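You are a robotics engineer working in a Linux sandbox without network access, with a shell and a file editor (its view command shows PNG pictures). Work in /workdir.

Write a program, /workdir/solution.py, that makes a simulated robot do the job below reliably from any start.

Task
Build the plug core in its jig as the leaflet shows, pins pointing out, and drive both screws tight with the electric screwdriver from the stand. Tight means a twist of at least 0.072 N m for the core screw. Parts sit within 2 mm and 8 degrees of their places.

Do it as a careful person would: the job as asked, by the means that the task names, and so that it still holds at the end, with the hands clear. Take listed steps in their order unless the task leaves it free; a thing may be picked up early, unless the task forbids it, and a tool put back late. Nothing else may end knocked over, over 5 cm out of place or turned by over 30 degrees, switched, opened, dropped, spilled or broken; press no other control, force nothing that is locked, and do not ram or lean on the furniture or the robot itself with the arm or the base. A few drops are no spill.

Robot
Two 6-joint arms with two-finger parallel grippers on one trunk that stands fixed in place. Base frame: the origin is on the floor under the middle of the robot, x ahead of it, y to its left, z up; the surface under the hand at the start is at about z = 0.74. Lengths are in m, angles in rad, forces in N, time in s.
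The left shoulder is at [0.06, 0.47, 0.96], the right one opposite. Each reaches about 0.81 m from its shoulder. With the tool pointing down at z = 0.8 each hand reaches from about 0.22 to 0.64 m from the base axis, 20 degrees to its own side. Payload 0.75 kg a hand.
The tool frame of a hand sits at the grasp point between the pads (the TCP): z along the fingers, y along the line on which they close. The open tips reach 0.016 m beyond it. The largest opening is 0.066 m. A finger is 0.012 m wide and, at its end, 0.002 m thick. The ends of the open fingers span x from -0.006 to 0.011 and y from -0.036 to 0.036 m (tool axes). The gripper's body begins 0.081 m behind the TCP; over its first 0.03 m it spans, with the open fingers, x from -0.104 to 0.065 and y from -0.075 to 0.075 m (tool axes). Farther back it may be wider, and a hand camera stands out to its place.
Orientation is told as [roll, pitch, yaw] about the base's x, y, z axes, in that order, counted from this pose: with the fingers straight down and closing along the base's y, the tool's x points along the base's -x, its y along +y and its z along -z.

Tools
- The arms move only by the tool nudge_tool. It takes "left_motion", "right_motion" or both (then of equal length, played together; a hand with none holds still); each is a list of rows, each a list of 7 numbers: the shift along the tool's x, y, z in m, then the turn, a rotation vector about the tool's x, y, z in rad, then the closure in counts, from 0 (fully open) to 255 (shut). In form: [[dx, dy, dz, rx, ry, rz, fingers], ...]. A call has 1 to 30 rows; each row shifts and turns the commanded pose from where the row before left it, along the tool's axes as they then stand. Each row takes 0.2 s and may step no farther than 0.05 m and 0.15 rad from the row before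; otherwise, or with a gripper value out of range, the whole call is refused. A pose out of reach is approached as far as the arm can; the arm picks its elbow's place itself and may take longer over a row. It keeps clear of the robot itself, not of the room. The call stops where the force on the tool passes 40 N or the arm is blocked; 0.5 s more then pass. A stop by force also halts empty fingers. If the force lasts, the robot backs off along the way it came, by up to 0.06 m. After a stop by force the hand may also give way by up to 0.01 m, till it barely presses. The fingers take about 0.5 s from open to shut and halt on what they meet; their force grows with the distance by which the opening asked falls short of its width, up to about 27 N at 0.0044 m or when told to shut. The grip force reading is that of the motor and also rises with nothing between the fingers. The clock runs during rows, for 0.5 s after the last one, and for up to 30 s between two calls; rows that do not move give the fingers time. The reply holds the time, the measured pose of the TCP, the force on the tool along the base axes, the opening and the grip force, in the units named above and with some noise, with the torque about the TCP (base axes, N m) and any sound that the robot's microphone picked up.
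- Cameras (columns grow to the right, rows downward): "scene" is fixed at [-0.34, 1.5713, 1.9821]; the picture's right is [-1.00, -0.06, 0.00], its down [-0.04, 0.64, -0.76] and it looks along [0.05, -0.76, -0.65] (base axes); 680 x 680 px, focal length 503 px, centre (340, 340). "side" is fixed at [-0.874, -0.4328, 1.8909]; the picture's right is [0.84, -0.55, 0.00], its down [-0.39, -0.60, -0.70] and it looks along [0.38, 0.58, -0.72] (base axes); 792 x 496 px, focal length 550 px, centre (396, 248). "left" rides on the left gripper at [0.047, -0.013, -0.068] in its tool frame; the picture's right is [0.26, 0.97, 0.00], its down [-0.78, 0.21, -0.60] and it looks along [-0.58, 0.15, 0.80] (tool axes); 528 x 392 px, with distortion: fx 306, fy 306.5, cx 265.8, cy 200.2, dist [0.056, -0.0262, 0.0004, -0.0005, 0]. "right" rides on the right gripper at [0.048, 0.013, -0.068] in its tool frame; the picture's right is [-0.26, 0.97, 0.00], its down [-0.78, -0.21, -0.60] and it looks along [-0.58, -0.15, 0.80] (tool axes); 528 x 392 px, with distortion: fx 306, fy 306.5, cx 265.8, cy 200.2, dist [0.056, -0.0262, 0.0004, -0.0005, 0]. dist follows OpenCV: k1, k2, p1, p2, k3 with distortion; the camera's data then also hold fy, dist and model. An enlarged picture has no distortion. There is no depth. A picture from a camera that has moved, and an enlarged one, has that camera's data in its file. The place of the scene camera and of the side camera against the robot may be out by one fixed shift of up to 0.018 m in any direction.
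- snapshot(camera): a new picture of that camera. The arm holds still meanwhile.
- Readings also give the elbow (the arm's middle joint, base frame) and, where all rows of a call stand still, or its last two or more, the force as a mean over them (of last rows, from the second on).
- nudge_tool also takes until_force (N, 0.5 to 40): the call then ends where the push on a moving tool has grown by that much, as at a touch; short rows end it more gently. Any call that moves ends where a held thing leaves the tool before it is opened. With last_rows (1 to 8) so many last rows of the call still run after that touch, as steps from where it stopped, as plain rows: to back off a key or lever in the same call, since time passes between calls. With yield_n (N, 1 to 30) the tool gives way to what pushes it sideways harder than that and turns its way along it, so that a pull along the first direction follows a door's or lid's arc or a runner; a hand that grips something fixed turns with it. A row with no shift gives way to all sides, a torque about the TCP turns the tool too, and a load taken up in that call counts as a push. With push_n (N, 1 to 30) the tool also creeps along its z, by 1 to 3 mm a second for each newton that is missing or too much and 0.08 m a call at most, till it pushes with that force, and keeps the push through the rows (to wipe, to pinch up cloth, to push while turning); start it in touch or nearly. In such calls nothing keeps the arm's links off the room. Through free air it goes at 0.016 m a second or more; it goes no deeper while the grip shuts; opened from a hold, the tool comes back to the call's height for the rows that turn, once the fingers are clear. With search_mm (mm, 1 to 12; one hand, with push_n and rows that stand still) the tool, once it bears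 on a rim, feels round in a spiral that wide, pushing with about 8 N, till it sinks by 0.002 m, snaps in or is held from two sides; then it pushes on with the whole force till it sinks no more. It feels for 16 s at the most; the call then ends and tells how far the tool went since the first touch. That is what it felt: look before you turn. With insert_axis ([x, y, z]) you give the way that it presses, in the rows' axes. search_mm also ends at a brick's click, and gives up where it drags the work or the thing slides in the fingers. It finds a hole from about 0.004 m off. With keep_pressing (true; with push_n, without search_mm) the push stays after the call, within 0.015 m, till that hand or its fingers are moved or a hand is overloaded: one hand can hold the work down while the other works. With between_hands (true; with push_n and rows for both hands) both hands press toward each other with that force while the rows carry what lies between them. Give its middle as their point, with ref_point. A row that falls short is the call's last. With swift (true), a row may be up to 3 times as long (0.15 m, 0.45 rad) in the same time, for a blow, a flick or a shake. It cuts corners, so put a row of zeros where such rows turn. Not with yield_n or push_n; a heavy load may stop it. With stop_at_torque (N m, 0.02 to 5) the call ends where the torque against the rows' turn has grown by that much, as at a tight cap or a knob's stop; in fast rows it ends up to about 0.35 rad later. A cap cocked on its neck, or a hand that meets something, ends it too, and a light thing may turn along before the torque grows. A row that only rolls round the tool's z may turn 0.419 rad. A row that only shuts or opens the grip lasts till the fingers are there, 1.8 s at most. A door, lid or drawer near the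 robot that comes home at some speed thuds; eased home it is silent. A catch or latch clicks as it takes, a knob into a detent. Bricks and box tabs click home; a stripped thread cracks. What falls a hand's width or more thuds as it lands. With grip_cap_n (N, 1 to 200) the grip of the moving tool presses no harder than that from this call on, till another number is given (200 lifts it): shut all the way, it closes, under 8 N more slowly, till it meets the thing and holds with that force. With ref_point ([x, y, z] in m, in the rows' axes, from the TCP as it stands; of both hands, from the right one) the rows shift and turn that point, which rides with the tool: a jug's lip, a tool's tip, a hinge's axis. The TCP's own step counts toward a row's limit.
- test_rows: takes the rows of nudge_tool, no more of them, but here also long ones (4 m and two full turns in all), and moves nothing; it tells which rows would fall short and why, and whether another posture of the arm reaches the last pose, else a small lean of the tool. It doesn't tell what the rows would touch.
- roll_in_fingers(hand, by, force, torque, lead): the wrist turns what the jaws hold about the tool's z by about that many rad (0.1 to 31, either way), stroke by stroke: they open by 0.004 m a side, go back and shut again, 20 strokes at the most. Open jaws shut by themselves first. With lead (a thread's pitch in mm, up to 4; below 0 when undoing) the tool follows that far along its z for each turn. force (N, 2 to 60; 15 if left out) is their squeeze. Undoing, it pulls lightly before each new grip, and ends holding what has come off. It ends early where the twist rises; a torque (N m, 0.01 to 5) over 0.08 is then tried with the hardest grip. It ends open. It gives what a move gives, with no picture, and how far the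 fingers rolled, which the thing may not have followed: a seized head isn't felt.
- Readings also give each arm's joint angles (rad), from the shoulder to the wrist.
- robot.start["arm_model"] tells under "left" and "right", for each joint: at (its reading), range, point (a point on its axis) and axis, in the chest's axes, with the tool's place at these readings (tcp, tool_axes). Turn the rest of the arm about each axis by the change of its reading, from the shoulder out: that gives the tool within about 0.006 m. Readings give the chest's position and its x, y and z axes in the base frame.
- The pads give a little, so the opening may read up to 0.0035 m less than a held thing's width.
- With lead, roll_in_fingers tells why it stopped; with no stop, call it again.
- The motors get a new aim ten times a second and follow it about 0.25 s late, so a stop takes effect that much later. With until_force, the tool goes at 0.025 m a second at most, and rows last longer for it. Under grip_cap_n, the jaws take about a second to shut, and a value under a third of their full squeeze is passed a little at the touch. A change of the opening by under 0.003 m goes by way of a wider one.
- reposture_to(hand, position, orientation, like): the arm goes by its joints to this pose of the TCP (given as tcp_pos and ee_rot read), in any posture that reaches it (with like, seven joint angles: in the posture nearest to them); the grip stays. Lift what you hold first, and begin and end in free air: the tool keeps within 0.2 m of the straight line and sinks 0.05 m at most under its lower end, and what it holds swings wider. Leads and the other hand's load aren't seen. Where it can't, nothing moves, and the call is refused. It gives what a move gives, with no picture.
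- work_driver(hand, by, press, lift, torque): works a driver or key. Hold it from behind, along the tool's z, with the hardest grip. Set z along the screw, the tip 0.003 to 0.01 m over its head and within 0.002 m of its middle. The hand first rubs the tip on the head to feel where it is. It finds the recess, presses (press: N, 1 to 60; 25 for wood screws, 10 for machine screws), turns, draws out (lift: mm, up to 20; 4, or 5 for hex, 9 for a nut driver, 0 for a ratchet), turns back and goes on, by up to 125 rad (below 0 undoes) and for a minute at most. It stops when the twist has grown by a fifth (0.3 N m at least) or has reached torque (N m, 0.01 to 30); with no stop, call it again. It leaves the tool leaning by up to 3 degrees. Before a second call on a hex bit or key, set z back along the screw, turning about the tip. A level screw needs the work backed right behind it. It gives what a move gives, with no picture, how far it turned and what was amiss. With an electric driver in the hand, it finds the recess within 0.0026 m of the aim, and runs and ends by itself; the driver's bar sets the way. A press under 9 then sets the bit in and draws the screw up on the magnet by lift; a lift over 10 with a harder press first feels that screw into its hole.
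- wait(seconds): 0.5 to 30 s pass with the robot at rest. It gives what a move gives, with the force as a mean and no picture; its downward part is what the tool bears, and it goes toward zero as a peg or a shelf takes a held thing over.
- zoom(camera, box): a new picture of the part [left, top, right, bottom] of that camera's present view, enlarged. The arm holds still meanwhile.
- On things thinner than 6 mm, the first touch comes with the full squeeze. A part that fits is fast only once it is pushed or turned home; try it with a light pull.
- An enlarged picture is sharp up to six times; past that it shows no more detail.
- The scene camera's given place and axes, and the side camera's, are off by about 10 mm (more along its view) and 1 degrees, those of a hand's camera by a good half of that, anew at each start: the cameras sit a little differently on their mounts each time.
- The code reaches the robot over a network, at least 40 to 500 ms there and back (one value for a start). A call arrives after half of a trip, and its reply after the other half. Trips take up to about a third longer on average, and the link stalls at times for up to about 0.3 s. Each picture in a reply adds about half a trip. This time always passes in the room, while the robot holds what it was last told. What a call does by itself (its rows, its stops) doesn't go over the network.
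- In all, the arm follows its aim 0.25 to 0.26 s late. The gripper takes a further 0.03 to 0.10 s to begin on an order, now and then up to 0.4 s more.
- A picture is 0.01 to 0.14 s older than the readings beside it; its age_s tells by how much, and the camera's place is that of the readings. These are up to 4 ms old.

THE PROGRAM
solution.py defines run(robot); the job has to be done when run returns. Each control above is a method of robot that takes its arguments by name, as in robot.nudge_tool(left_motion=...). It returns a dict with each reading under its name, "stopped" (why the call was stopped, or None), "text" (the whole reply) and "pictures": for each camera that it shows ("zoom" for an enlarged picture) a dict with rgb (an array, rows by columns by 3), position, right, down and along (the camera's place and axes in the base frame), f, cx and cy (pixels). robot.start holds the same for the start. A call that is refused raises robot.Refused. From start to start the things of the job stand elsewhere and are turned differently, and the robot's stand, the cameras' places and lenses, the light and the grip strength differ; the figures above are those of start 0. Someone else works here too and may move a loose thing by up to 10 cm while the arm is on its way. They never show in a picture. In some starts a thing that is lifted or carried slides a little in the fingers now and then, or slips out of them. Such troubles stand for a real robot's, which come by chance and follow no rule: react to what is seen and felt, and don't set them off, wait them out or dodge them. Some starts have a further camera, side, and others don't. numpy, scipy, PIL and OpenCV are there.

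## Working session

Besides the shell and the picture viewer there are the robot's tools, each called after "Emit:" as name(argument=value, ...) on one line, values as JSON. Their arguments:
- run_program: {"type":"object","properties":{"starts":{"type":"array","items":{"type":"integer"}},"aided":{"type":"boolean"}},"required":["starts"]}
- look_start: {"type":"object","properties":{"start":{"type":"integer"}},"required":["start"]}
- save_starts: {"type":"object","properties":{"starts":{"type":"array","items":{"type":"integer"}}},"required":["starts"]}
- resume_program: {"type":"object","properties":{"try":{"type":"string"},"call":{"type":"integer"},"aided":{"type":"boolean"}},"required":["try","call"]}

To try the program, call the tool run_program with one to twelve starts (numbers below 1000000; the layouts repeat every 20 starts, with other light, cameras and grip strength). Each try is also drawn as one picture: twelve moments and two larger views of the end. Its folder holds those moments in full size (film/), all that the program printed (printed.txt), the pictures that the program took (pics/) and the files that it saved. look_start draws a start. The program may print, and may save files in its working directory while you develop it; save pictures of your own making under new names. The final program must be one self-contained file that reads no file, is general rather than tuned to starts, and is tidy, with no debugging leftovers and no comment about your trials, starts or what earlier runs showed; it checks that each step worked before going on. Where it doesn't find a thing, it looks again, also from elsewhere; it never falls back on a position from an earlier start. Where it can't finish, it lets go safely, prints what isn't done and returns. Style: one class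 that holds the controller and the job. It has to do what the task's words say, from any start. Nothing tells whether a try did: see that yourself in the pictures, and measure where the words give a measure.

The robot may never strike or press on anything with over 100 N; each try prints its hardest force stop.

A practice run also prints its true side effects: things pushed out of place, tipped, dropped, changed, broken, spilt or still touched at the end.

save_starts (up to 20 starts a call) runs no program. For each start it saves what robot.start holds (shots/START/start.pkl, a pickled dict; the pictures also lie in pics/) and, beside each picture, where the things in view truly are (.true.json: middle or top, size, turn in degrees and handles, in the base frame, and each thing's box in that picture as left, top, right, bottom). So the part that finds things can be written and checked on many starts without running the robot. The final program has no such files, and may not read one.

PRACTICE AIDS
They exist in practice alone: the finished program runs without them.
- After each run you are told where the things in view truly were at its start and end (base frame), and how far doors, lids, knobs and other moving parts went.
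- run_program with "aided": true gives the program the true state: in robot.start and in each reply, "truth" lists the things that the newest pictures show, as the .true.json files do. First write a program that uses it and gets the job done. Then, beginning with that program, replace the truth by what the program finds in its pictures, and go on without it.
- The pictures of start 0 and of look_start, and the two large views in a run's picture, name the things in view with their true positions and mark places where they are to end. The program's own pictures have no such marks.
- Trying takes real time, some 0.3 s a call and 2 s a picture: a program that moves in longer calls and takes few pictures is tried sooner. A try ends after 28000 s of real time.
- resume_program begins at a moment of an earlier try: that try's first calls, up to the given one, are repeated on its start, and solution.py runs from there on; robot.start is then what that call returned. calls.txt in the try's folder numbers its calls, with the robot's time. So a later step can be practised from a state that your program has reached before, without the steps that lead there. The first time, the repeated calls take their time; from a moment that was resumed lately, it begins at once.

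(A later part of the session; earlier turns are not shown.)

```bash
cd /workdir && cat src/f_handle.py
```

```text
    def middle_of(self, name):
        return apply(self.pose_of(name), SHAPES[kind_of(name)]["points"].mean(0))

    def doubt_of(self, name):
        base = self.base[name]
        if self.socket[name] is None:
            return CLOSE if not base else HELD if base in HANDS else LOOSE
        return WOBBLY[kind_of(name)] if base == "holder" else THREADED if base == "cover" else POCKETED

    def doubts_about(self, hand, name):
        """How far the thing may be off, with all that it stands in or bears, and what the hand holds."""
        bottoms = (self.stack_under(name)[0], hand)
        stacks = sorted((self.stack_under(other) for other in self.base), key=len)
        return {stack[-1]: self.doubt_of(stack[-1]) for stack in stacks if stack[0] in bottoms}

    def look_at(self, hand, name, radius=0.035):
        return self.study(hand, self.picture(hand, self.middle_of(name), radius), self.doubts_about(hand, name))

    def sees_held(self, name, beside, centre, radius):
        """Measures a held thing and what is beside it in one picture; it may have slid in the fingers."""
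        hand = self.base[name]
        for width in (radius, radius + 0.03):
            picture = self.picture(hand, centre, width)
            for doubt, needed in ((HELD, 0.55), (SLID, 0.78 if name in POCKETS else 0.6)):
                hold = self.local[name]
                if self.study(hand, picture, {**self.doubts_about(hand, beside), name: doubt}).get(name, 0) > needed:
                    return True
                self.local[name] = hold
        return False

    def views_of(self, point, distance, pitches=(-15, 0, -30, -45), apart=0.45):
        """Hands and poses from which a camera sees the point, the easiest first, each from another side."""
        maps, views = self.obstacles(), []
        for hand in self.mount:
            bearing = np.arctan2(*(point - SHOULDERS[hand])[1::-1])
            spot = apply(self.mount[hand], unit(np.array([0, -0.2, 1])) * distance)
            angles = lattice(np.arange(-150, 151, 30), pitches, [0])[:, :2]
            poses = np.array([hand_pose(point, bearing + side * DEG, pitch * DEG) @ frame(None, TIP - spot)
                              for side, pitch in angles])
            sight = np.linspace(self.mount[hand][:3, 3], spot, 20)
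            costs = strain(self.joints_for(hand, poses)) + np.sum(((angles - (0, pitches[0])) / (120, 40)) ** 2, 1)
            costs += 3 * (headroom(maps[1], poses, sight) < -0.025) + self.variety(len(costs))
            costs[self.clearance(hand, poses, OPEN, maps[1:]) < 0.012] = np.inf
            views += [(cost, hand, pose) for cost, pose in zip(costs, poses) if np.isfinite(cost)]
        chosen = []
        for _, hand, pose in sorted(views, key=lambda view: view[0]):
            if all(length((pose @ self.mount[hand] - other @ self.mount[by])[:3, 3]) > apart * distance
                   for by, other in chosen):
                chosen.append((hand, pose))
        return chosen

    def find(self, name):
        """Looks for a thing all over the bench, beginning where it was last seen."""
        if name in self.base:
            return
        for other in ("shell", "cover"):
            if name in ("shell", "cover", "tray") and self.base.get(other, True) is None:
                self.forget(other)
        near = self.last_seen.setdefault(name, np.array([0.4, 0, TABLE]))
        spots = lattice((0.26, 0.41, 0.56, 0.68), np.arange(-0.375, 0.4, 0.15), [TABLE])
        spots = sorted(spots[self.on_bench(spots, -0.03)], key=lambda spot: length(spot - near))
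        tiles = apply(self.pose_of("jig"), lattice(range(-54, 55, 36), (-32, 0, 32), [20]) * MM) if self.done else []
        rounds = [(np.r_[near[:2], TABLE], 3, [])] + [(spot, 1, []) for spot in spots]
        rounds.insert(4, (np.mean(tiles, 0) if self.done else near, 3, tiles))
        for point, count, also in rounds:
            for hand, pose in (self.views_of(point, 0.22) or self.views_of(point, 0.36, (0, 15, -15)))[:count]:
                self.travel(hand, pose)
                wide, masks = self.scan(hand)
                if name in POCKETS:
                    self.search(hand, name, [*(patch[1] for patch in self.patches(hand, wide, masks, name)), *also])
                if name in self.base:
                    return
        self.setbacks += 3
        raise InterruptedError(f"the {name} is nowhere to be seen")

    def search(self, hand, name, points):
        """Looks closely at places where a small part may lie, and follows up the most promising."""
        leads = [self.close_look(hand, name, point, 18 * MM) for point in points]
        leads = [lead for lead in leads if lead[1] and lead[1][0]["bodies"][0]["match"] > 0.7]
        for lead in sorted(leads, key=lambda lead: -worth(lead[1][0]))[:2]:
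            if self.identify(name, *lead):
                break

    def look_into_holder(self):
        """Notes which of the small parts are in the holder's pockets."""
        self.find("holder")
        for hand, pose in self.views_of(self.middle_of("holder"), 0.19)[:3]:
            wanted = [name for name in POCKETS if name not in self.base]
            if not wanted:
                break
            self.travel(hand, pose)
            picture = self.picture(hand, self.middle_of("holder"), 0.08)
            if not self.study(hand, picture, {"holder": FAR}):
                self.forget("holder")
                raise InterruptedError("the holder is not where it was")
            for name in wanted:
                self.note_seated(name, "holder", at(*POCKETS[name], SLOT_FLOOR))
            seen = self.study(hand, picture, self.doubts_about(hand, "holder"))
            for name in set(wanted) - set(seen):
                self.forget(name)

    def locate(self, name):
        """Makes sure that the places of a part and of all that stands round it are known."""
        for other in (*FIXTURES, "shell", "cover"):
            self.find(other)
        if name in POCKETS and name not in self.base:
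            if self.prop_near(self.last_seen.setdefault(name, self.middle_of("holder")), 0) == "holder":
                self.look_into_holder()
        self.find(name)

    # ------------------------------------------------------------ planning

    def variety(self, count):
        """Costs drawn by chance, so that what has gone wrong is tried in another way."""
        return max(self.setbacks - 1, 0) * self.chance.random(count)

    def goals_of(self, name):
        """The poses to which a thing must be brought: far enough into its seat to be let go, or onto a screw."""
        if name == "driver":
            return [frame(about_z(angle * DEG), self.head_of(SCREWS[0])) for angle in range(0, 360, 10)]
        base, seat = SEATS[name]
        seat = raised(self.pose_of(base) @ seat, (SEAT_DEPTHS[kind_of(name)] - GUIDED) * MM)
        return [seat @ symmetry for symmetry in symmetries(kind_of(name))]

    def reach_costs(self, hand, tools, widths, maps, slack=0.0):
        """The cost of each pose of the tool round a thing of that width; tight room for the fingers costs extra."""
        costs = np.where(tools[:, 2, 2] < np.where(tools[:, 2, 3] > TABLE + 0.08, 0.2, -0.5), 0.0, np.inf)
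        for height in (0, HOVER):
            rows = np.isfinite(costs)
            if rows.any():
                costs[rows] += strain(self.joints_for(hand, frame(None, height * UP) @ tools[rows]), 10 * slack)
        for width in np.unique(widths):
            for gap, penalty in ((1, np.inf), (5, np.inf), (10, 1.3), (16, 0.7)):
                rows = (widths == width) & np.isfinite(costs)
                if rows.any():
                    costs[rows] += np.where(self.clearance(hand, tools[rows], width + gap, maps) > -slack, 0, penalty)
        return costs

    def grip_costs(self, name, pose, maps, skew=0):
        """The cost of every grip of every hand on the thing at that pose."""
        table = GRIPS[kind_of(name)]
        tools = pose @ table["pose"] @ skewed(skew)
        return np.concatenate([table["cost"] / 2 + self.reach_costs(hand, tools, table["width"], maps)
                               for hand in self.mount])

    def free_spots(self, name):
        """Points on the table with the most room round them, near where both arms reach."""
        room = cv2.distanceTransform(np.uint8(self.obstacles(name)[0] < TABLE + MM), cv2.DIST_L2, 3) * MM
        spots = lattice(np.arange(0.24, 0.6, 0.01), np.arange(-0.36, 0.36, 0.01), [TABLE])
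        spots = spots[self.on_bench(spots, 0.04 + size_of(name) / 2)]
        scores = np.minimum(height_under(room, spots), size_of(name) / 2 + 0.04) - 0.1 * length(spots[:, :2] - (0.36, 0))
        chosen = []
        for _ in range(4):
            chosen.append(spots[scores.argmax()])
            scores[length(spots - chosen[-1]) < 0.07] = -np.inf
        return chosen

    def stopovers(self, name, rests):
        """Poses on the table in those attitudes; what it costs to go on from each of them, and with each grip."""
        maps = self.obstacles(name)
        stops = [frame(about_z(yaw * DEG), spot) @ rest
                 for rest, spot, yaw in itertools.product(rests, self.free_spots(name), range(0, 360, 30))]
        stops = [stop @ twin for stop in stops for twin in symmetries(kind_of(name))[::6 if name in SCREWS else 1]]
        there = np.array([self.grip_costs(name, stop, maps) for stop in stops])
        with_grip = np.min([self.grip_costs(name, goal, maps) for goal in self.goals_of(name)], 0)
        for _ in range(3):
            from_stop = np.min(there + with_grip, 1)
            with_grip = np.minimum(with_grip, DETOUR + np.min(there + from_stop[:, None], 0))
        return stops, from_stop, with_grip

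    def plan_grip(self, name):
        """Hand, grip, width and skew by which a thing gets to its goal, if need be by way of the table."""
        def joints(pose):
            return np.vstack([self.joints_for(hand, pose @ table["pose"]) for hand in self.mount])

        maps, table, pose = self.obstacles(name), GRIPS[kind_of(name)], self.pose_of(name)
        placing = np.min([self.grip_costs(name, goal, maps) + wrist_turn(name, joints(pose), joints(goal))
                          for goal in self.goals_of(name)], 0)
        for leeway, skew in ((1, 0), (3.5, 0), (3.5, 12), (3.5, -12)):
            taking = self.grip_costs(name, raised(pose, leeway * MM), maps, skew)
            costs = taking + placing
            if costs.min() > DETOUR + 4 and np.isfinite(taking.min()) and name != "driver":
                costs = taking + self.stopovers(name, resting_poses(kind_of(name)))[2]
            if np.isfinite(costs.min()):
                hand, grip = divmod(np.argmin(costs + self.variety(len(costs))), len(table["cost"]))
                return list(self.mount)[hand], table["pose"][grip], table["width"][grip], skew
        self.forget(name)
        raise InterruptedError(f"no hand can get at the {name}")

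    def easiest(self, name, goals, costs=0.0, slack=3 * MM):
        """The number of the pose to which the held thing is brought most easily; None if it gets to none."""
        hand = self.base[name]
        tools = np.array(goals) @ inverse(self.local[name])
        costs = (costs + self.reach_costs(hand, tools, np.full(len(tools), self.opening(hand)), self.obstacles(), slack)
                 + wrist_turn(name, self.joints[hand], self.joints_for(hand, tools)))
        return costs.argmin() if np.isfinite(costs.min()) else None

    # ------------------------------------------------------------ handling the parts

    def open_round(self, hand, name, pose, width, gaps):
        """Opens the fingers round a part by the widest of the gaps for which there is room at that pose."""
        maps = self.obstacles(name)
        roomy = [gap for gap in gaps if self.clearance(hand, pose[None], width + gap + 1, maps)[0] > -2.5 * MM]
        self.set_fingers(hand, width + max(roomy, default=gaps[0]))

    def pinch(self, hand, name, grip, width):
        """Shuts the fingers on a thing, which their pads centre and set square."""
        self.set_fingers(hand, 0)
        if self.opening(hand) > width + 1.5:
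            self.set_fingers(hand, self.opening(hand) + 4)
            self.approach(hand, raised(self.tool(hand), 3 * MM), tolerance=1 * MM, tries=3)
            self.set_fingers(hand, 0)
        if not -min(3.5, width / 2) < self.opening(hand) - width < 1.5:
            self.set_fingers(hand, max(self.opening(hand), width) + 6)
            raise InterruptedError(f"the fingers missed the {name}")
        off = step_between(self.pose_of(name) @ grip, self.tool(hand)) * (1, 0, 1, 0, 1, 0)
        self.note_carried(name, hand, self.tool(hand) @ inverse(moved(grip, off)))

    def rise(self, hand, gently, height):
        tool = self.tool(hand)
        self.approach(hand, raised(tool, gently), tolerance=2 * MM, stride=4 * MM, tries=1)
        self.approach(hand, raised(tool, height), tolerance=4 * MM, stride=HOVER, tries=1)

    def confirm(self, hand, name, radius):
        """Looks at a thing that is to be taken, and forgets its place if it is not there."""
        for width in (radius, 2 * radius):
            seen = self.look_at(hand, name, width)
            if name in seen:
                return
        self.forget(next(other for other in self.stack_under(name) if other not in (*seen, *BOLTED, *self.done)))
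        raise InterruptedError(f"the {name} is not where it was")

    def pick(self, name, hand, grip, width, skew):
        def goal(height):
            return raised(self.pose_of(name) @ grip @ skewed(skew), height)

        self.open_round(hand, name, goal(12 * MM), width, (5, 10, 15, 24))
        self.travel(hand, goal(HOVER))
        for radius, height, tolerance in ((0.06, 16 * MM, 1.5 * MM), (0.035, 11 * MM, 0.8 * MM)):
            self.confirm(hand, name, radius)
            if np.isinf(self.reach_costs(hand, goal(3 * MM)[None], width, self.obstacles(name), 5 * MM)):
                raise InterruptedError(f"there is no room for that grip on the {name}")
            self.approach(hand, goal(height), tolerance=tolerance, stride=12 * MM, tries=4)
        self.open_round(hand, name, goal(0), width, (5, 7, 10, 13))
        overlap = (apply(self.pose_of(name), SHAPES[kind_of(name)]["points"])[:, 2].max()
                   - apply(goal(0), TIP_CORNERS)[:, 2].min())
        self.lower(hand, goal(-4 * MM if overlap < 5 * MM else -0.5 * MM))
        self.relax(hand)
        self.pinch(hand, name, grip, width)
        self.rise(hand, 9 * MM, HOVER)

    def let_go(self, name, hand):
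        """Opens the fingers without letting the arm spring down or aside."""
        self.relax(hand)
        self.open_round(hand, name, self.tool(hand), self.opening(hand), (5, 7, 10))

    def put_down(self, name, hand):
        """Sets the held part on the table so that it can be taken better, or else just as it hangs."""
        def goal(height):
            return raised(stops[choice], height) @ inverse(self.local[name])

        rests = [*resting_poses(kind_of(name)), laid_down(kind_of(name), FINGERS_DOWN @ self.local[name][:3, :3])]
        stops, costs, _ = self.stopovers(name, rests)
        costs = np.minimum(costs, 60)
        costs[-len(stops) // len(rests):] = 80
        for look in (True, False):
            choice = self.easiest(name, stops, costs, 2 * MM if look else 5 * MM)
            choice = self.easiest(name, stops, costs, 20 * MM) if choice is None else choice
            if choice is None:
                raise RuntimeError(f"the {name} cannot be set down")
            self.travel(hand, goal(HOVER))
            if look:
                self.scan(hand)
                self.sees_held(name, name, self.middle_of(name), 0.035)
        self.approach(hand, goal(6 * MM), tolerance=1.5 * MM, stride=12 * MM, tries=3)
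        self.lower(hand, goal(-5 * MM))
        self.let_go(name, hand)
        self.forget(name)
        self.rise(hand, 12 * MM, HOVER + 15 * MM)
        self.set_fingers(hand, OPEN)

    def stir(self, hand, poses, radii, point=TIP):
        """Leads the tool through poses while the wrist circles a point of it by the given radii."""
        angles = 1.15 * np.arange(len(poses))
        sideways = np.linalg.pinv(arm_jacobian(hand, self.joints[hand], point)[[0, 1, 5], 3:], 0.05)[:, :2]
        circles = np.c_[np.cos(angles), np.sin(angles)] * np.array(radii)[:, None] @ sideways.T
        self.steer(hand, self.joints_for(hand, np.array(poses)), False, np.pad(circles, ((0, 0), (3, 0))))

    def over_seat(self, name, level, slide=(0, 0), dip=(0, 0)):
        """The part's pose at a level (mm) over its seat, slid aside (mm) and dipped toward one corner."""
        base, seat = SEATS[name]
        tilt = np.array(ENTRY_TILTS[kind_of(name)]) * (-dip[1], dip[0]) * DEG
        return moved(self.pose_of(base) @ seat, np.r_[np.r_[slide, level] * MM, tilt, 0])

    def off_seat(self, name):
        return apply(inverse(self.over_seat(name, 0)), self.pose_of(name)[:3, 3]) / MM

    def feel_in(self, name, hand, dip):
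        """Sets the held part on the rim of its seat with one corner dipping in, and slides it till it sinks.

        It comes down along the camera's line of sight, on which its place is least well known.
        """
        def goal(*place):
            return self.over_seat(name, *place) @ inverse(self.local[name])

        def on_sight(distance):
            return goal(rim + distance * sight[2], distance * sight[:2] - 0.9 * corner, dip)

        depth, corner, point = SEAT_DEPTHS[kind_of(name)], np.sign(dip), self.local[name][:3, 3]
        sight = unit(apply(inverse(self.over_seat(name, depth)), self.camera(hand)[:3, 3]))
        rim, push, circles = depth + 0.3, np.zeros(2), [0.8 * MM] * 6 + [0]
        self.approach(hand, raised(on_sight(2), 2.5 * MM), point, 0.6 * MM, 4)
        for distance in (2, 0, -2):
            self.lower(hand, raised(on_sight(distance), -0.5 * MM), point)
        self.lower(hand, goal(depth - 5, self.off_seat(name)[:2], dip), point)
        rim = self.off_seat(name)[2]
        for slide in (0, 0.7, 1.4, 2, 2):
            off, force = self.off_seat(name), self.force(hand)
            if off[2] < max(rim - 2.5, depth - 4, 1.5) or length(force[:2]) > 6.5:
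                break
            push += 0.4 * (slide * corner - off[:2]) * (length(force[:2]) < 4)
            self.load[hand] = np.clip(self.load[hand] - 0.4 * (TOUCH - force[2]), -3, 0)
            self.stir(hand, [goal(off[2] - 2, slide * corner + push, dip)] * 7, circles, point)
        self.load[hand], off = 0, self.off_seat(name)
        self.stir(hand, [goal(off[2] - 1.5, off[:2], dip * share) for share in np.linspace(1, 0, 7)], circles, point)
        levels = np.arange(depth - GUIDED + 1)
        free = self.clearance(hand, np.array([goal(level) for level in levels]), self.opening(hand), self.obstacles()) > 0
        self.lower(hand, goal(min(levels[free], default=levels[-1]) - 2, self.off_seat(name)[:2]), point)

    def insert(self, name, hand):
        """Puts the held part into its seat and lets go, unless that cannot be done the way it is held."""
        def sees_it(radius):
            return self.sees_held(name, base, self.over_seat(name, depth + 8)[:3, 3], radius + size_of(name) / 3)

        base, depth = SEATS[name][0], SEAT_DEPTHS[kind_of(name)]
        choice = self.easiest(name, self.goals_of(name))
        if choice is None:
            return False
        self.local[name] = self.local[name] @ inverse(symmetries(kind_of(name))[choice])
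        self.travel(hand, self.over_seat(name, HOVER / MM) @ inverse(self.local[name]))
        dips = lattice((1, -1, 0.3, -0.3), (1, -1, 0.3, -0.3), [0])[:, :2]
        costs = 10 * (2 - abs(dips).sum(1))
        seen = sees_it(0.05)
        for _ in range(5):
            choice = self.easiest(name, [self.over_seat(name, depth - GUIDED, dip=dip) for dip in dips], costs)
            if choice is None or not seen:
                break
            costs[choice] += 9
            above = self.over_seat(name, depth + 10, dip=dips[choice])
            self.approach(hand, above @ inverse(self.local[name]), self.local[name][:3, 3], 1.5 * MM, 3, 15 * MM)
            if not sees_it(0.03):
                break
            self.feel_in(name, hand, dips[choice])
            sees_it(0.03)
            if self.off_seat(name)[2] < depth - 2.3:
                self.let_go(name, hand)
                self.note_seated(name, *SEATS[name])
                self.rise(hand, 9 * MM, 25 * MM)
                self.set_fingers(hand, OPEN)
                return True
            self.relax(hand)
        return False

    def sits_right(self, hand, name):
        picture = self.picture(hand, self.middle_of(name), 0.045)
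        self.local[name] = self.socket[name]
        seen = self.study(hand, picture, {**self.doubts_about(hand, name), name: UNPROVEN})
        off = step_between(self.socket[name], self.local[name])
        self.local[name] = self.socket[name]
        return name in seen and length(off[:3]) < 1.8 * MM and length(off[3:5 if name in SCREWS else 6]) < 9 * DEG

    def is_home(self, name, hand=None):
        """Whether a part sits home, seen aslant by the hand that has put it in or else from several sides."""
        self.note_seated(name, *SEATS[name])
        middle = self.middle_of(name)
        if hand and unit(self.camera(hand)[:3, 3] - middle)[2] < np.cos(18 * DEG) and self.sits_right(hand, name):
            return True
        for hand, pose in self.views_of(middle, 0.14, (10, 0, 25))[:3]:
            self.travel(hand, pose)
            if self.sits_right(hand, name):
                return True
        self.forget(name)
        return False

    def fit(self, name):
        """Brings a part from wherever it is into its seat."""
        place = self.middle_of(name) if name in self.base else self.last_seen.get(name, UP)
        if self.base.get(name) not in HANDS and length((place - self.over_seat(name, 0)[:3, 3])[:2]) < 10 * MM:
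            if self.is_home(name):
                return
        for _ in range(4):
            if self.base.get(name) not in HANDS:
                self.locate(name)
                self.pick(name, *self.plan_grip(name))
            hand = self.base[name]
            if not self.insert(name, hand):
                self.put_down(name, hand)
            elif self.is_home(name, hand):
                return
        raise InterruptedError(f"the {name} does not go home")
```

```bash
cd /workdir && cat src/g_drive.py src/d_arm.py
```

```text
    # ------------------------------------------------------------ the screwdriver

    def head_of(self, name):
        return apply(self.pose_of(name), SCREW_LENGTH * MM * UP)

    def take_driver(self):
        """Takes the driver from the side, so that the camera looks down its shaft."""
        self.locate("driver")
        hand, grip, width, skew = self.plan_grip("driver")
        if self.socket["driver"] is None:
            return self.pick("driver", hand, grip, width, skew)
        self.set_fingers(hand, OPEN)
        self.travel(hand, self.pose_of("driver") @ grip @ at(0, 0, -50))
        for tolerance in (2 * MM, 1 * MM):
            if "driver" not in self.look_at(hand, "stand", 0.11):
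                raise InterruptedError("the driver cannot be made out in its stand")
            self.approach(hand, self.pose_of("driver") @ grip, tolerance=tolerance, tries=4, stride=15 * MM)
        self.pinch(hand, "driver", grip, width)
        self.approach(hand, raised(self.tool(hand), 0.08), self.local["driver"][:3, 3], 3 * MM, 2)

    def see_bit(self, target):
        """Measures how the driver sits in the fingers and where the target is under its bit."""
        if not self.sees_held("driver", target, apply(self.pose_of("driver"), 0.06 * UP), 0.05):
            raise InterruptedError(f"the driver cannot be made out over the {target}")

    def drive(self, name):
        """Sets the bit into the screw's head and presses, which starts the motor, till the screw is down."""
        if self.base.get("driver") not in HANDS:
            self.take_driver()
        hand, attitudes = self.base["driver"], self.goals_of("driver")
        choice = self.easiest("driver", attitudes, self.variety(len(attitudes)))
        if choice is None:
            self.return_driver()
            raise InterruptedError("the driver does not get to the screws the way it is held")

        def goal(height):
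            return frame(attitudes[choice][:3, :3], self.head_of(name) + height * MM * UP) @ inverse(self.local["driver"])

        def bit():
            return self.local["driver"][:3, 3]

        def offset():
            return (self.pose_of("driver")[:3, 3] - self.head_of(name)) / MM

        def press(force, level, rows):
            self.load[hand] = -force
            self.steer(hand, [self.joints_for(hand, goal(level))] * rows, False)

        def felt():
            return self.force(hand)[2]

        def check_bit():
            self.see_bit("cover")
            self.probe("check")
            if length(offset()[:2]) > 3:
                raise InterruptedError(f"the bit is not in the head of the {name}")

        self.travel(hand, goal(20))
        for level in (5, 2):
            self.see_bit("cover")
            self.approach(hand, goal(level), bit(), level * 0.35 * MM)
        self.load[hand] = -2.5
        self.stir(hand, [goal(-3)] * 8, [MM] * 7 + [0], bit())
        check_bit()
        start = offset()[2]
        press(DRIVING_PRESS / 3, start - 3, 1)
        self.note_seated(name, "cover", SEATS[name][1] @ at(0, 0, -SCREW_TRAVEL))
        press(DRIVING_PRESS - 3, start - 5, 12)
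        for _ in range(4):
            press(np.clip(DRIVING_PRESS + 1 - felt(), 0, 5) - self.load[hand], start - 5, 7)
            log("FELT", felt(), self.load[hand], offset())
            if felt() > DRIVING_PRESS - 2:
                break
        firm = felt() > DRIVING_PRESS - 4
        press(0, offset()[2] - 1, 1)
        check_bit()
        self.steer(hand, [self.joints_for(hand, raised(self.tool(hand), 30 * MM))], False)
        self.see_bit("cover")
        self.probe("up")
        if not firm or self.local[name][2, 3] - self.socket[name][2, 3] > SCREW_TRAVEL * MM * 0.6:
            raise InterruptedError(f"the {name} has not come tight")

    def return_driver(self):
        hand = self.base["driver"]

        def goal(height):
            return raised(self.pose_of("stand"), height * MM) @ inverse(self.local["driver"])

        self.travel(hand, goal(STAND_TOP + 20))
        for level in (8, 4):
            self.see_bit("stand")
            self.approach(hand, goal(STAND_TOP + level), self.local["driver"][:3, 3], level * 0.25 * MM, 4)
        self.stir(hand, [goal(STAND_TOP - depth) for depth in range(0, 15, 2)], np.zeros(8))
        if self.pose_of("driver")[2, 3] > TABLE + (STAND_TOP - 7) * MM:
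            raise InterruptedError("the bit missed the hole of the stand")
        self.approach(hand, goal(10), self.local["driver"][:3, 3], 3 * MM, 1)
        self.approach(hand, goal(5.5), tolerance=1 * MM, tries=3, stride=2.5 * MM)
        for opening in (self.opening(hand) + 3, OPEN):
            self.set_fingers(hand, opening)
        self.note_seated("driver", "stand", DRIVER_SOCKET)
        self.approach(hand, self.tool(hand) @ at(0, 0, -55), tolerance=5 * MM, tries=1, stride=15 * MM)
        if "driver" not in self.look_at(hand, "stand", 0.11):
            raise RuntimeError("the driver does not stand in its stand")

    # ------------------------------------------------------------ the job as a whole

    def get_clear(self):
        """After a mishap: lifts the hands off the work and notes what they have lost."""
        for hand in set(HANDS) - self.parked:
            held = next((name for name, base in self.base.items() if base == hand), None)
            self.load[hand] = 0
            if apply(self.tool(hand), TIP)[2] < TABLE + 0.06 or held == "driver":
                self.rise(hand, 9 * MM, HOVER)
            if held:
                self.set_fingers(hand, 0)
            if held and self.opening(hand) < 1:
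                self.forget(held)
            if held not in self.base:
                self.set_fingers(hand, OPEN)
            elif held != "driver" and self.setbacks % 3 == 0:
                self.put_down(held, hand)

    def persist(self, step, *arguments):
        """Does a step, and after a mishap gets clear and does it again."""
        self.setbacks = 0
        while self.setbacks < 12:
            try:
                if self.setbacks:
                    self.get_clear()
                return step(*arguments)
            except InterruptedError as mishap:
                print("Mishap:", mishap)
                self.setbacks += 1
        raise RuntimeError("too many mishaps in one step")

    def work(self):
        self.persist(self.survey)
        for name in FIXTURES:
            self.persist(self.find, name)
        for name in POCKETS:
            self.persist(self.locate, name)
        for name in SEATS:
            self.persist(self.fit, name)
            self.done.append(name)
        for name in SCREWS:
            self.persist(self.drive, name)
        self.persist(self.return_driver)
        for hand in set(HANDS) - self.parked:
            self.park(hand)
# ---------------------------------------------------------------- the arms

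UPPER_ARM, FOREARM, HAND = 0.30594, 0.30, 0.19974
SHOULDERS = {"left": np.array([0.06, 0.47, 0.96]), "right": np.array([0.06, -0.47, 0.96])}
STRAIGHTEST = 0.3
LOWEST = np.array([-2.0, -1.2, STRAIGHTEST + 0.05, -2.9, 0.25, -2.9])
HIGHEST = np.array([2.0, 1.38, 2.6, 2.9, 2.1, 2.9])
PLAY = np.array([4.5, 11.0, 4.5, 2.5, 1.0, 3.0]) * 0.001
STIFFNESS = np.array([90.0, 265.0, 227.0, 90.0, 90.0, 15.0])
TIP = np.array([4.2, 0.0, 15.5]) * MM
PLATFORM_TOP, PLATFORM_EDGE = 0.834, 180


def forward(hand, joints):
    """The tool's pose for the angles of waist, shoulder, elbow and the three wrist joints."""
    upper_arm = about_z(joints[0]) @ about_y(joints[1])
    forearm = upper_arm @ about_y(joints[2])
    tool = forearm @ about_z(joints[3]) @ about_y(joints[4]) @ about_z(joints[5])
    return frame(tool, SHOULDERS[hand] + UPPER_ARM * upper_arm[:, 2] + FOREARM * forearm[:, 2] + HAND * tool[:, 2])


def backward(hand, poses):
    """Joint angles for one or many poses of the tool; the arm points at those out of reach."""
    wrist = poses[..., :3, 3] - HAND * poses[..., :3, 2] - SHOULDERS[hand]
    span = length(wrist)
    waist = np.arctan2(wrist[..., 1], wrist[..., 0])
    elbow = np.arccos(np.clip((span ** 2 - UPPER_ARM ** 2 - FOREARM ** 2) / (2 * UPPER_ARM * FOREARM), -1, 1))
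    elbow = np.maximum(elbow, STRAIGHTEST)
    shoulder = (np.arccos(wrist[..., 2] / span)
                - np.arctan2(FOREARM * np.sin(elbow), UPPER_ARM + FOREARM * np.cos(elbow)))
    forearm = Rotation.from_euler("ZY", np.stack([waist, shoulder + elbow], -1)).as_matrix()
    rest = forearm.swapaxes(-1, -2) @ poses[..., :3, :3]
    return np.stack([waist, shoulder, elbow, np.arctan2(rest[..., 1, 2], rest[..., 0, 2]),
                     np.arccos(np.clip(rest[..., 2, 2], -1, 1)), np.arctan2(rest[..., 2, 1], -rest[..., 2, 0])], -1)


def arm_jacobian(hand, joints, point):
    """How a point of the tool shifts and the tool turns (base axes) per radian of each joint."""
    rotation, pivot, axes, pivots = np.eye(3), SHOULDERS[hand], [], []
    for angle, axis, link in zip(joints, (2, 1, 1, 2, 1, 2), (0, UPPER_ARM, FOREARM, 0, 0, HAND)):
        rotation = rotation @ (about_z if axis == 2 else about_y)(angle)
        axes.append(rotation[:, axis])
        pivots.append(pivot)
        pivot = pivot + link * rotation[:, 2]
    return np.hstack([np.cross(axes, pivot + rotation @ point - pivots), axes]).T


def gap_between(pose, goal, point):
    return np.r_[apply(goal, point) - apply(pose, point), turn_vector(goal[:3, :3] @ pose[:3, :3].T)]


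def sag(hand, joints, load=0.0):
    """By how much the joints rest off their aim under the arm's own weight and a load (N) at the fingertips."""
    weight = np.array([0, 10.5, 8.5, 7.0, 7.0, 7.0])
    torques = weight * arm_jacobian(hand, joints, (-0.015, 0, -0.11))[2] + load * arm_jacobian(hand, joints, TIP)[2]
    return -torques / STIFFNESS


def joint_errors(joints, errors):
    """What the joint readings lack: a constant for each, and the bending of shoulder and elbow."""
    forearm = FOREARM * np.sin(joints[..., 1] + joints[..., 2])
    levers = np.stack([UPPER_ARM * np.sin(joints[..., 1]) + forearm, forearm], -1)
    return errors[:6] + levers * errors[6:8] @ np.eye(6)[1:3]


def true_pose(hand, joints, errors):
    """The tool's pose given the errors of the joints, of the hand's mounting, and a shift for the rest."""
    return shifted(moved(forward(hand, joints + joint_errors(joints, errors)), errors[8:14]), errors[14:])


def strain(joints, slack=0.0):
    """A cost that rises near the ends of the joints' ranges and is infinite beyond them."""
    room = np.minimum(joints - LOWEST, HIGHEST - joints)
    return np.where(room.min(-1) > -min(slack, 0.05), 2 * np.sum(np.maximum(1 - room / 0.3, 0) ** 2, -1), np.inf)


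def wrist_turn(name, start, end):
    """The cost of turning the wrist between two postures; the driver must not be swung over."""
    return (end - start) ** 2 @ (0, 0, 0, 1 if name == "driver" else 0.02, 0, 0.01)


def hand_pose(tip, heading, pitch):
    """The tool with its fingertips at a point; with pitch they lean away from the camera's side."""
    rotation = about_z(heading) @ about_y(-pitch) @ FINGERS_DOWN
    return frame(rotation, tip - rotation @ TIP)


def raised(pose, height):
    return shifted(pose, height * UP)


def hand_points(opening):
    """Points on the fingertips, the fingers and the rest of the hand, in the tool's frame."""
    def fingers(heights):
        rims = [np.c_[finger_section(z, opening, side), [z] * 4] for z in heights for side in (1, -1)]
        return np.vstack([(rim * k + np.roll(rim, 1, 0) * (3 - k)) / 3 for rim in rims for k in range(3)])

    rail = lattice((-30, -5, 20), np.linspace(-75, 75, 9), (-81, -105))
    bracket = lattice((-104, -85, -65, -45), (-22, 0, 22), (-96, -120))
    camera = lattice((35, 62), (-28, -9, 9, 28), (-62, -95))
    wrist = np.vstack([np.c_[arc(35, count=8), [z] * 8] for z in range(-220, -110, 20)])
    return [points * MM for points in (fingers((15.5, 13, 10.5, 8, 5.5, 3)), fingers(range(-72, 1, 9)),
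                                       np.vstack([rail, bracket, camera, wrist]))]


def forearm_points(hand, joints):
    """Points along the underside of the forearm, for many postures."""
    waist, shoulder, forearm = joints[:, :1], joints[:, 1:2], joints[:, 1:2] + joints[:, 2:3]
    along = np.linspace(0, FOREARM, 12)
    out = UPPER_ARM * np.sin(shoulder) + along * np.sin(forearm)
    up = UPPER_ARM * np.cos(shoulder) + along * np.cos(forearm) - 0.035
    return np.concatenate([np.stack([out * np.cos(waist) - side * np.sin(waist),
                                     out * np.sin(waist) + side * np.cos(waist), up], -1)
                           for side in (-0.03, 0, 0.03)], 1) + SHOULDERS[hand]


# ---------------------------------------------------------------- room to move

def height_maps(bodies):
    """Heights over the bench in cells of a millimetre, widened by 0, 3, 10 and 22 cells."""
    above = frame(np.diag([1.0, -1.0, -1.0]), (0.45, 0, TABLE + 200))
    sheet = {"rgb": np.zeros((1600, 900, 0)), "f": 200 / MM, "centre": np.array([450.0, 800.0])}
    nearness = render(sheet, [dict(body, pose=inverse(above) @ body["pose"]) for body in bodies], GREEN)[1]
    heights = np.maximum(above[2, 3] - 1 / np.maximum(nearness, 1e-3), TABLE).astype(np.float32)
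    heights[:, :PLATFORM_EDGE] = PLATFORM_TOP
    return [cv2.dilate(heights, np.ones((2 * cells + 1,) * 2, np.uint8)) for cells in (0, 3, 10, 22)]


def height_under(heights, points):
    columns = np.clip(np.rint(points[..., 0] / MM).astype(int), 0, heights.shape[1] - 1)
    rows = np.clip(np.rint(800 - points[..., 1] / MM).astype(int), 0, heights.shape[0] - 1)
    return heights[rows, columns]


def headroom(heights, poses, points):
    """For each pose, how far the lowest of the points that it carries is above what lies under it."""
    placed = points @ poses[:, :3, :3].swapaxes(1, 2) + poses[:, None, :3, 3]
    return np.min(placed[..., 2] - height_under(heights, placed), 1)


# ---------------------------------------------------------------- ways to lie and to be held

ALIKE_AFTER = {"fork": 180, "divider": 180, "cutout": 180, "screw": 30, "tray": 180, "stand": 180}
SIDES = [(0, 0), (90, 0), (-90, 0), (180, 0), (0, -90), (0, 90)]
RESTS = {"fork": SIDES[:2] + SIDES[3:5], "divider": SIDES[:2], "carrier": SIDES[:5], "cutout": SIDES[:2] + SIDES[5:],
         "screw": [(83.6, 0), (180, 0)], "driver": SIDES[1:3] + SIDES[4:]}
PAD = TIP - 5 * MM * UP
TIP_CORNERS = TIP + np.array([(-5, 0, 0), (5, 0, 0)]) * MM


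def symmetries(kind):
    """The moves after which a thing is the same as before."""
    flips = [np.eye(4)] + [frame(turn((np.pi, 0, 0)), 16 * MM * UP)] * (kind in ("divider", "cutout"))
    return [frame(about_z(angle * DEG)) @ flip for flip in flips for angle in range(0, 360, ALIKE_AFTER.get(kind, 360))]


def laid_down(kind, rotation):
    """The thing in that attitude on a floor at z = 0, with its middle over the origin."""
    points = SHAPES[kind]["points"] @ rotation.T
    return frame(rotation, -np.r_[points.mean(0)[:2], points[:, 2].min()])


def laid_flat(pose, rest, floor):
    """The pose nearest to the given one in which a thing has that attitude on a floor of that height."""
    on_floor = pose @ inverse(rest)
    return frame(about_z(yaw_of(on_floor)), (*on_floor[:2, 3], floor)) @ rest


def resting_poses(kind):
    return [laid_down(kind, turn(np.r_[tilt, 0] * DEG)) for tilt in RESTS.get(kind, SIDES[:1])]


def leaning_poses(kind):
    """Attitudes some 25 degrees apart in which a thing may have come to lean against something."""
    steepest = 31 if size_of(kind) > 0.04 else 91 if kind in ("divider", "cutout") else 166
    sides = {"screw": 1, "fork": 180, "divider": 180, "cutout": 180}.get(kind, 360)
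    return [laid_down(kind, turn((tilt * DEG, 0, 0)) @ about_z(side * DEG)) for tilt in range(15, steepest, 25)
            for side in np.arange(0, sides, min(60, 25 / np.sin(tilt * DEG)))]


def skewed(angle):
    """A sideways lean of the hand about its pads, in degrees; a part follows it when the fingers shut."""
    return frame(turn((angle * DEG, 0, 0)), PAD) @ frame(None, -PAD)


def grips(across, width, cost, middle, leans, *levels):
    """Ways to pinch a thing along `across`, with the pads at `middle` (mm): the tool's pose, width and cost.

    A level is a direction that may be up, and how high the fingertips then are over the middle;
    the hand leans from the first such direction by each of the angles given.
    """
    up, ways = levels[0][0], []
    for side, lean in itertools.product((1, -1), leans):
        back = turn(lean * DEG * across) @ up
        rotation = np.c_[np.cross(back, side * across), side * across, -back]
        corners = (TIP_CORNERS - PAD) @ rotation.T
        pad = np.array(middle) * MM + sum((level * MM - min(corners @ way)) * way for way, level in levels)
        camera_low = rotation[:, 0] @ up < 0 and len(levels) == 1
        ways.append((frame(rotation, pad - rotation @ PAD), width, cost + (lean / (25 if camera_low else 40)) ** 2))
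    return ways


def block_grips(size, middle, costs):
    """Grips on a block that has any side up, and those by which it can be tipped over onto the next side."""
    def level(up, depth):
        half = abs(up @ size) / 2
        return up, max(half - depth, 0.8 - half)

    ways = []
    for across, width, cost in zip(np.eye(3), size, costs):
        for up in [turn(angle * DEG * across).round() @ np.roll(across, 1) for angle in range(0, 360, 90)]:
            if cost is None:
                break
            ways += grips(across, width, cost, middle, range(-48, 49, 6 if up[2] else 16), level(up, 8))
            ways += grips(across, width, cost + 2, middle, range(-48, 49, 8) if up[2] else (), level(up, 5.5))
            ways += grips(across, width, cost + 1, middle, range(36, 55, 3),
                          level(up, 10.5), level(np.cross(across, up), 10.5))
    return ways


def round_grips(width, height, closings, cost):
    """Grips on an upright round thing; `cost` rises with the turn away from closing along its y."""
    return [way for closing in closings
            for way in grips(about_z(closing * DEG)[:, 0], width, cost[0] + cost[1] * abs(closing - 90),
                             (0, 0, height), range(-48, 49, 6), (UP, 0))]


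def grip_table():
    ways = {kind: block_grips((*FOOTPRINTS[kind], 16), (0, 0, 8), costs) for kind, costs in
            (("fork", (0, 3, 2)), ("divider", (0, 3, 1)), ("cutout", (1, 0, 1)), ("carrier", (None, 0, 0)))}
    ways["screw"] = (block_grips((8.6, 8.6, 11), (0, 0, 15.5), (0, None, None))
                     + round_grips(8.6, 13, range(30, 180, 30), (0, 0)))
    ways["shell"] = (round_grips(50, 2.5, (80, 90, 100), (0, 0.02)) + round_grips(50, 4.7, range(40, 141, 10), (1.5, 0))
                     + grips(np.eye(3)[1], 24, 2, (29, 0, 4.7), range(-48, 49, 6), (UP, 0)))
    ways["cover"] = round_grips(50, 7, range(40, 141, 10), (0, 0.01)) + round_grips(50, 11, (60, 90, 120), (2, 0))
    ways["driver"] = [(hand_pose(0.135 * UP, heading * DEG, pitch * DEG), 42, abs(pitch + 72) / 30 + heading % 180 / 9)
                      for heading in range(0, 360, 90) for pitch in range(-90, -64, 5)]
    return {kind: dict(zip(("pose", "width", "cost"), map(np.array, zip(*rows)))) for kind, rows in ways.items()}


GRIPS = grip_table()
```

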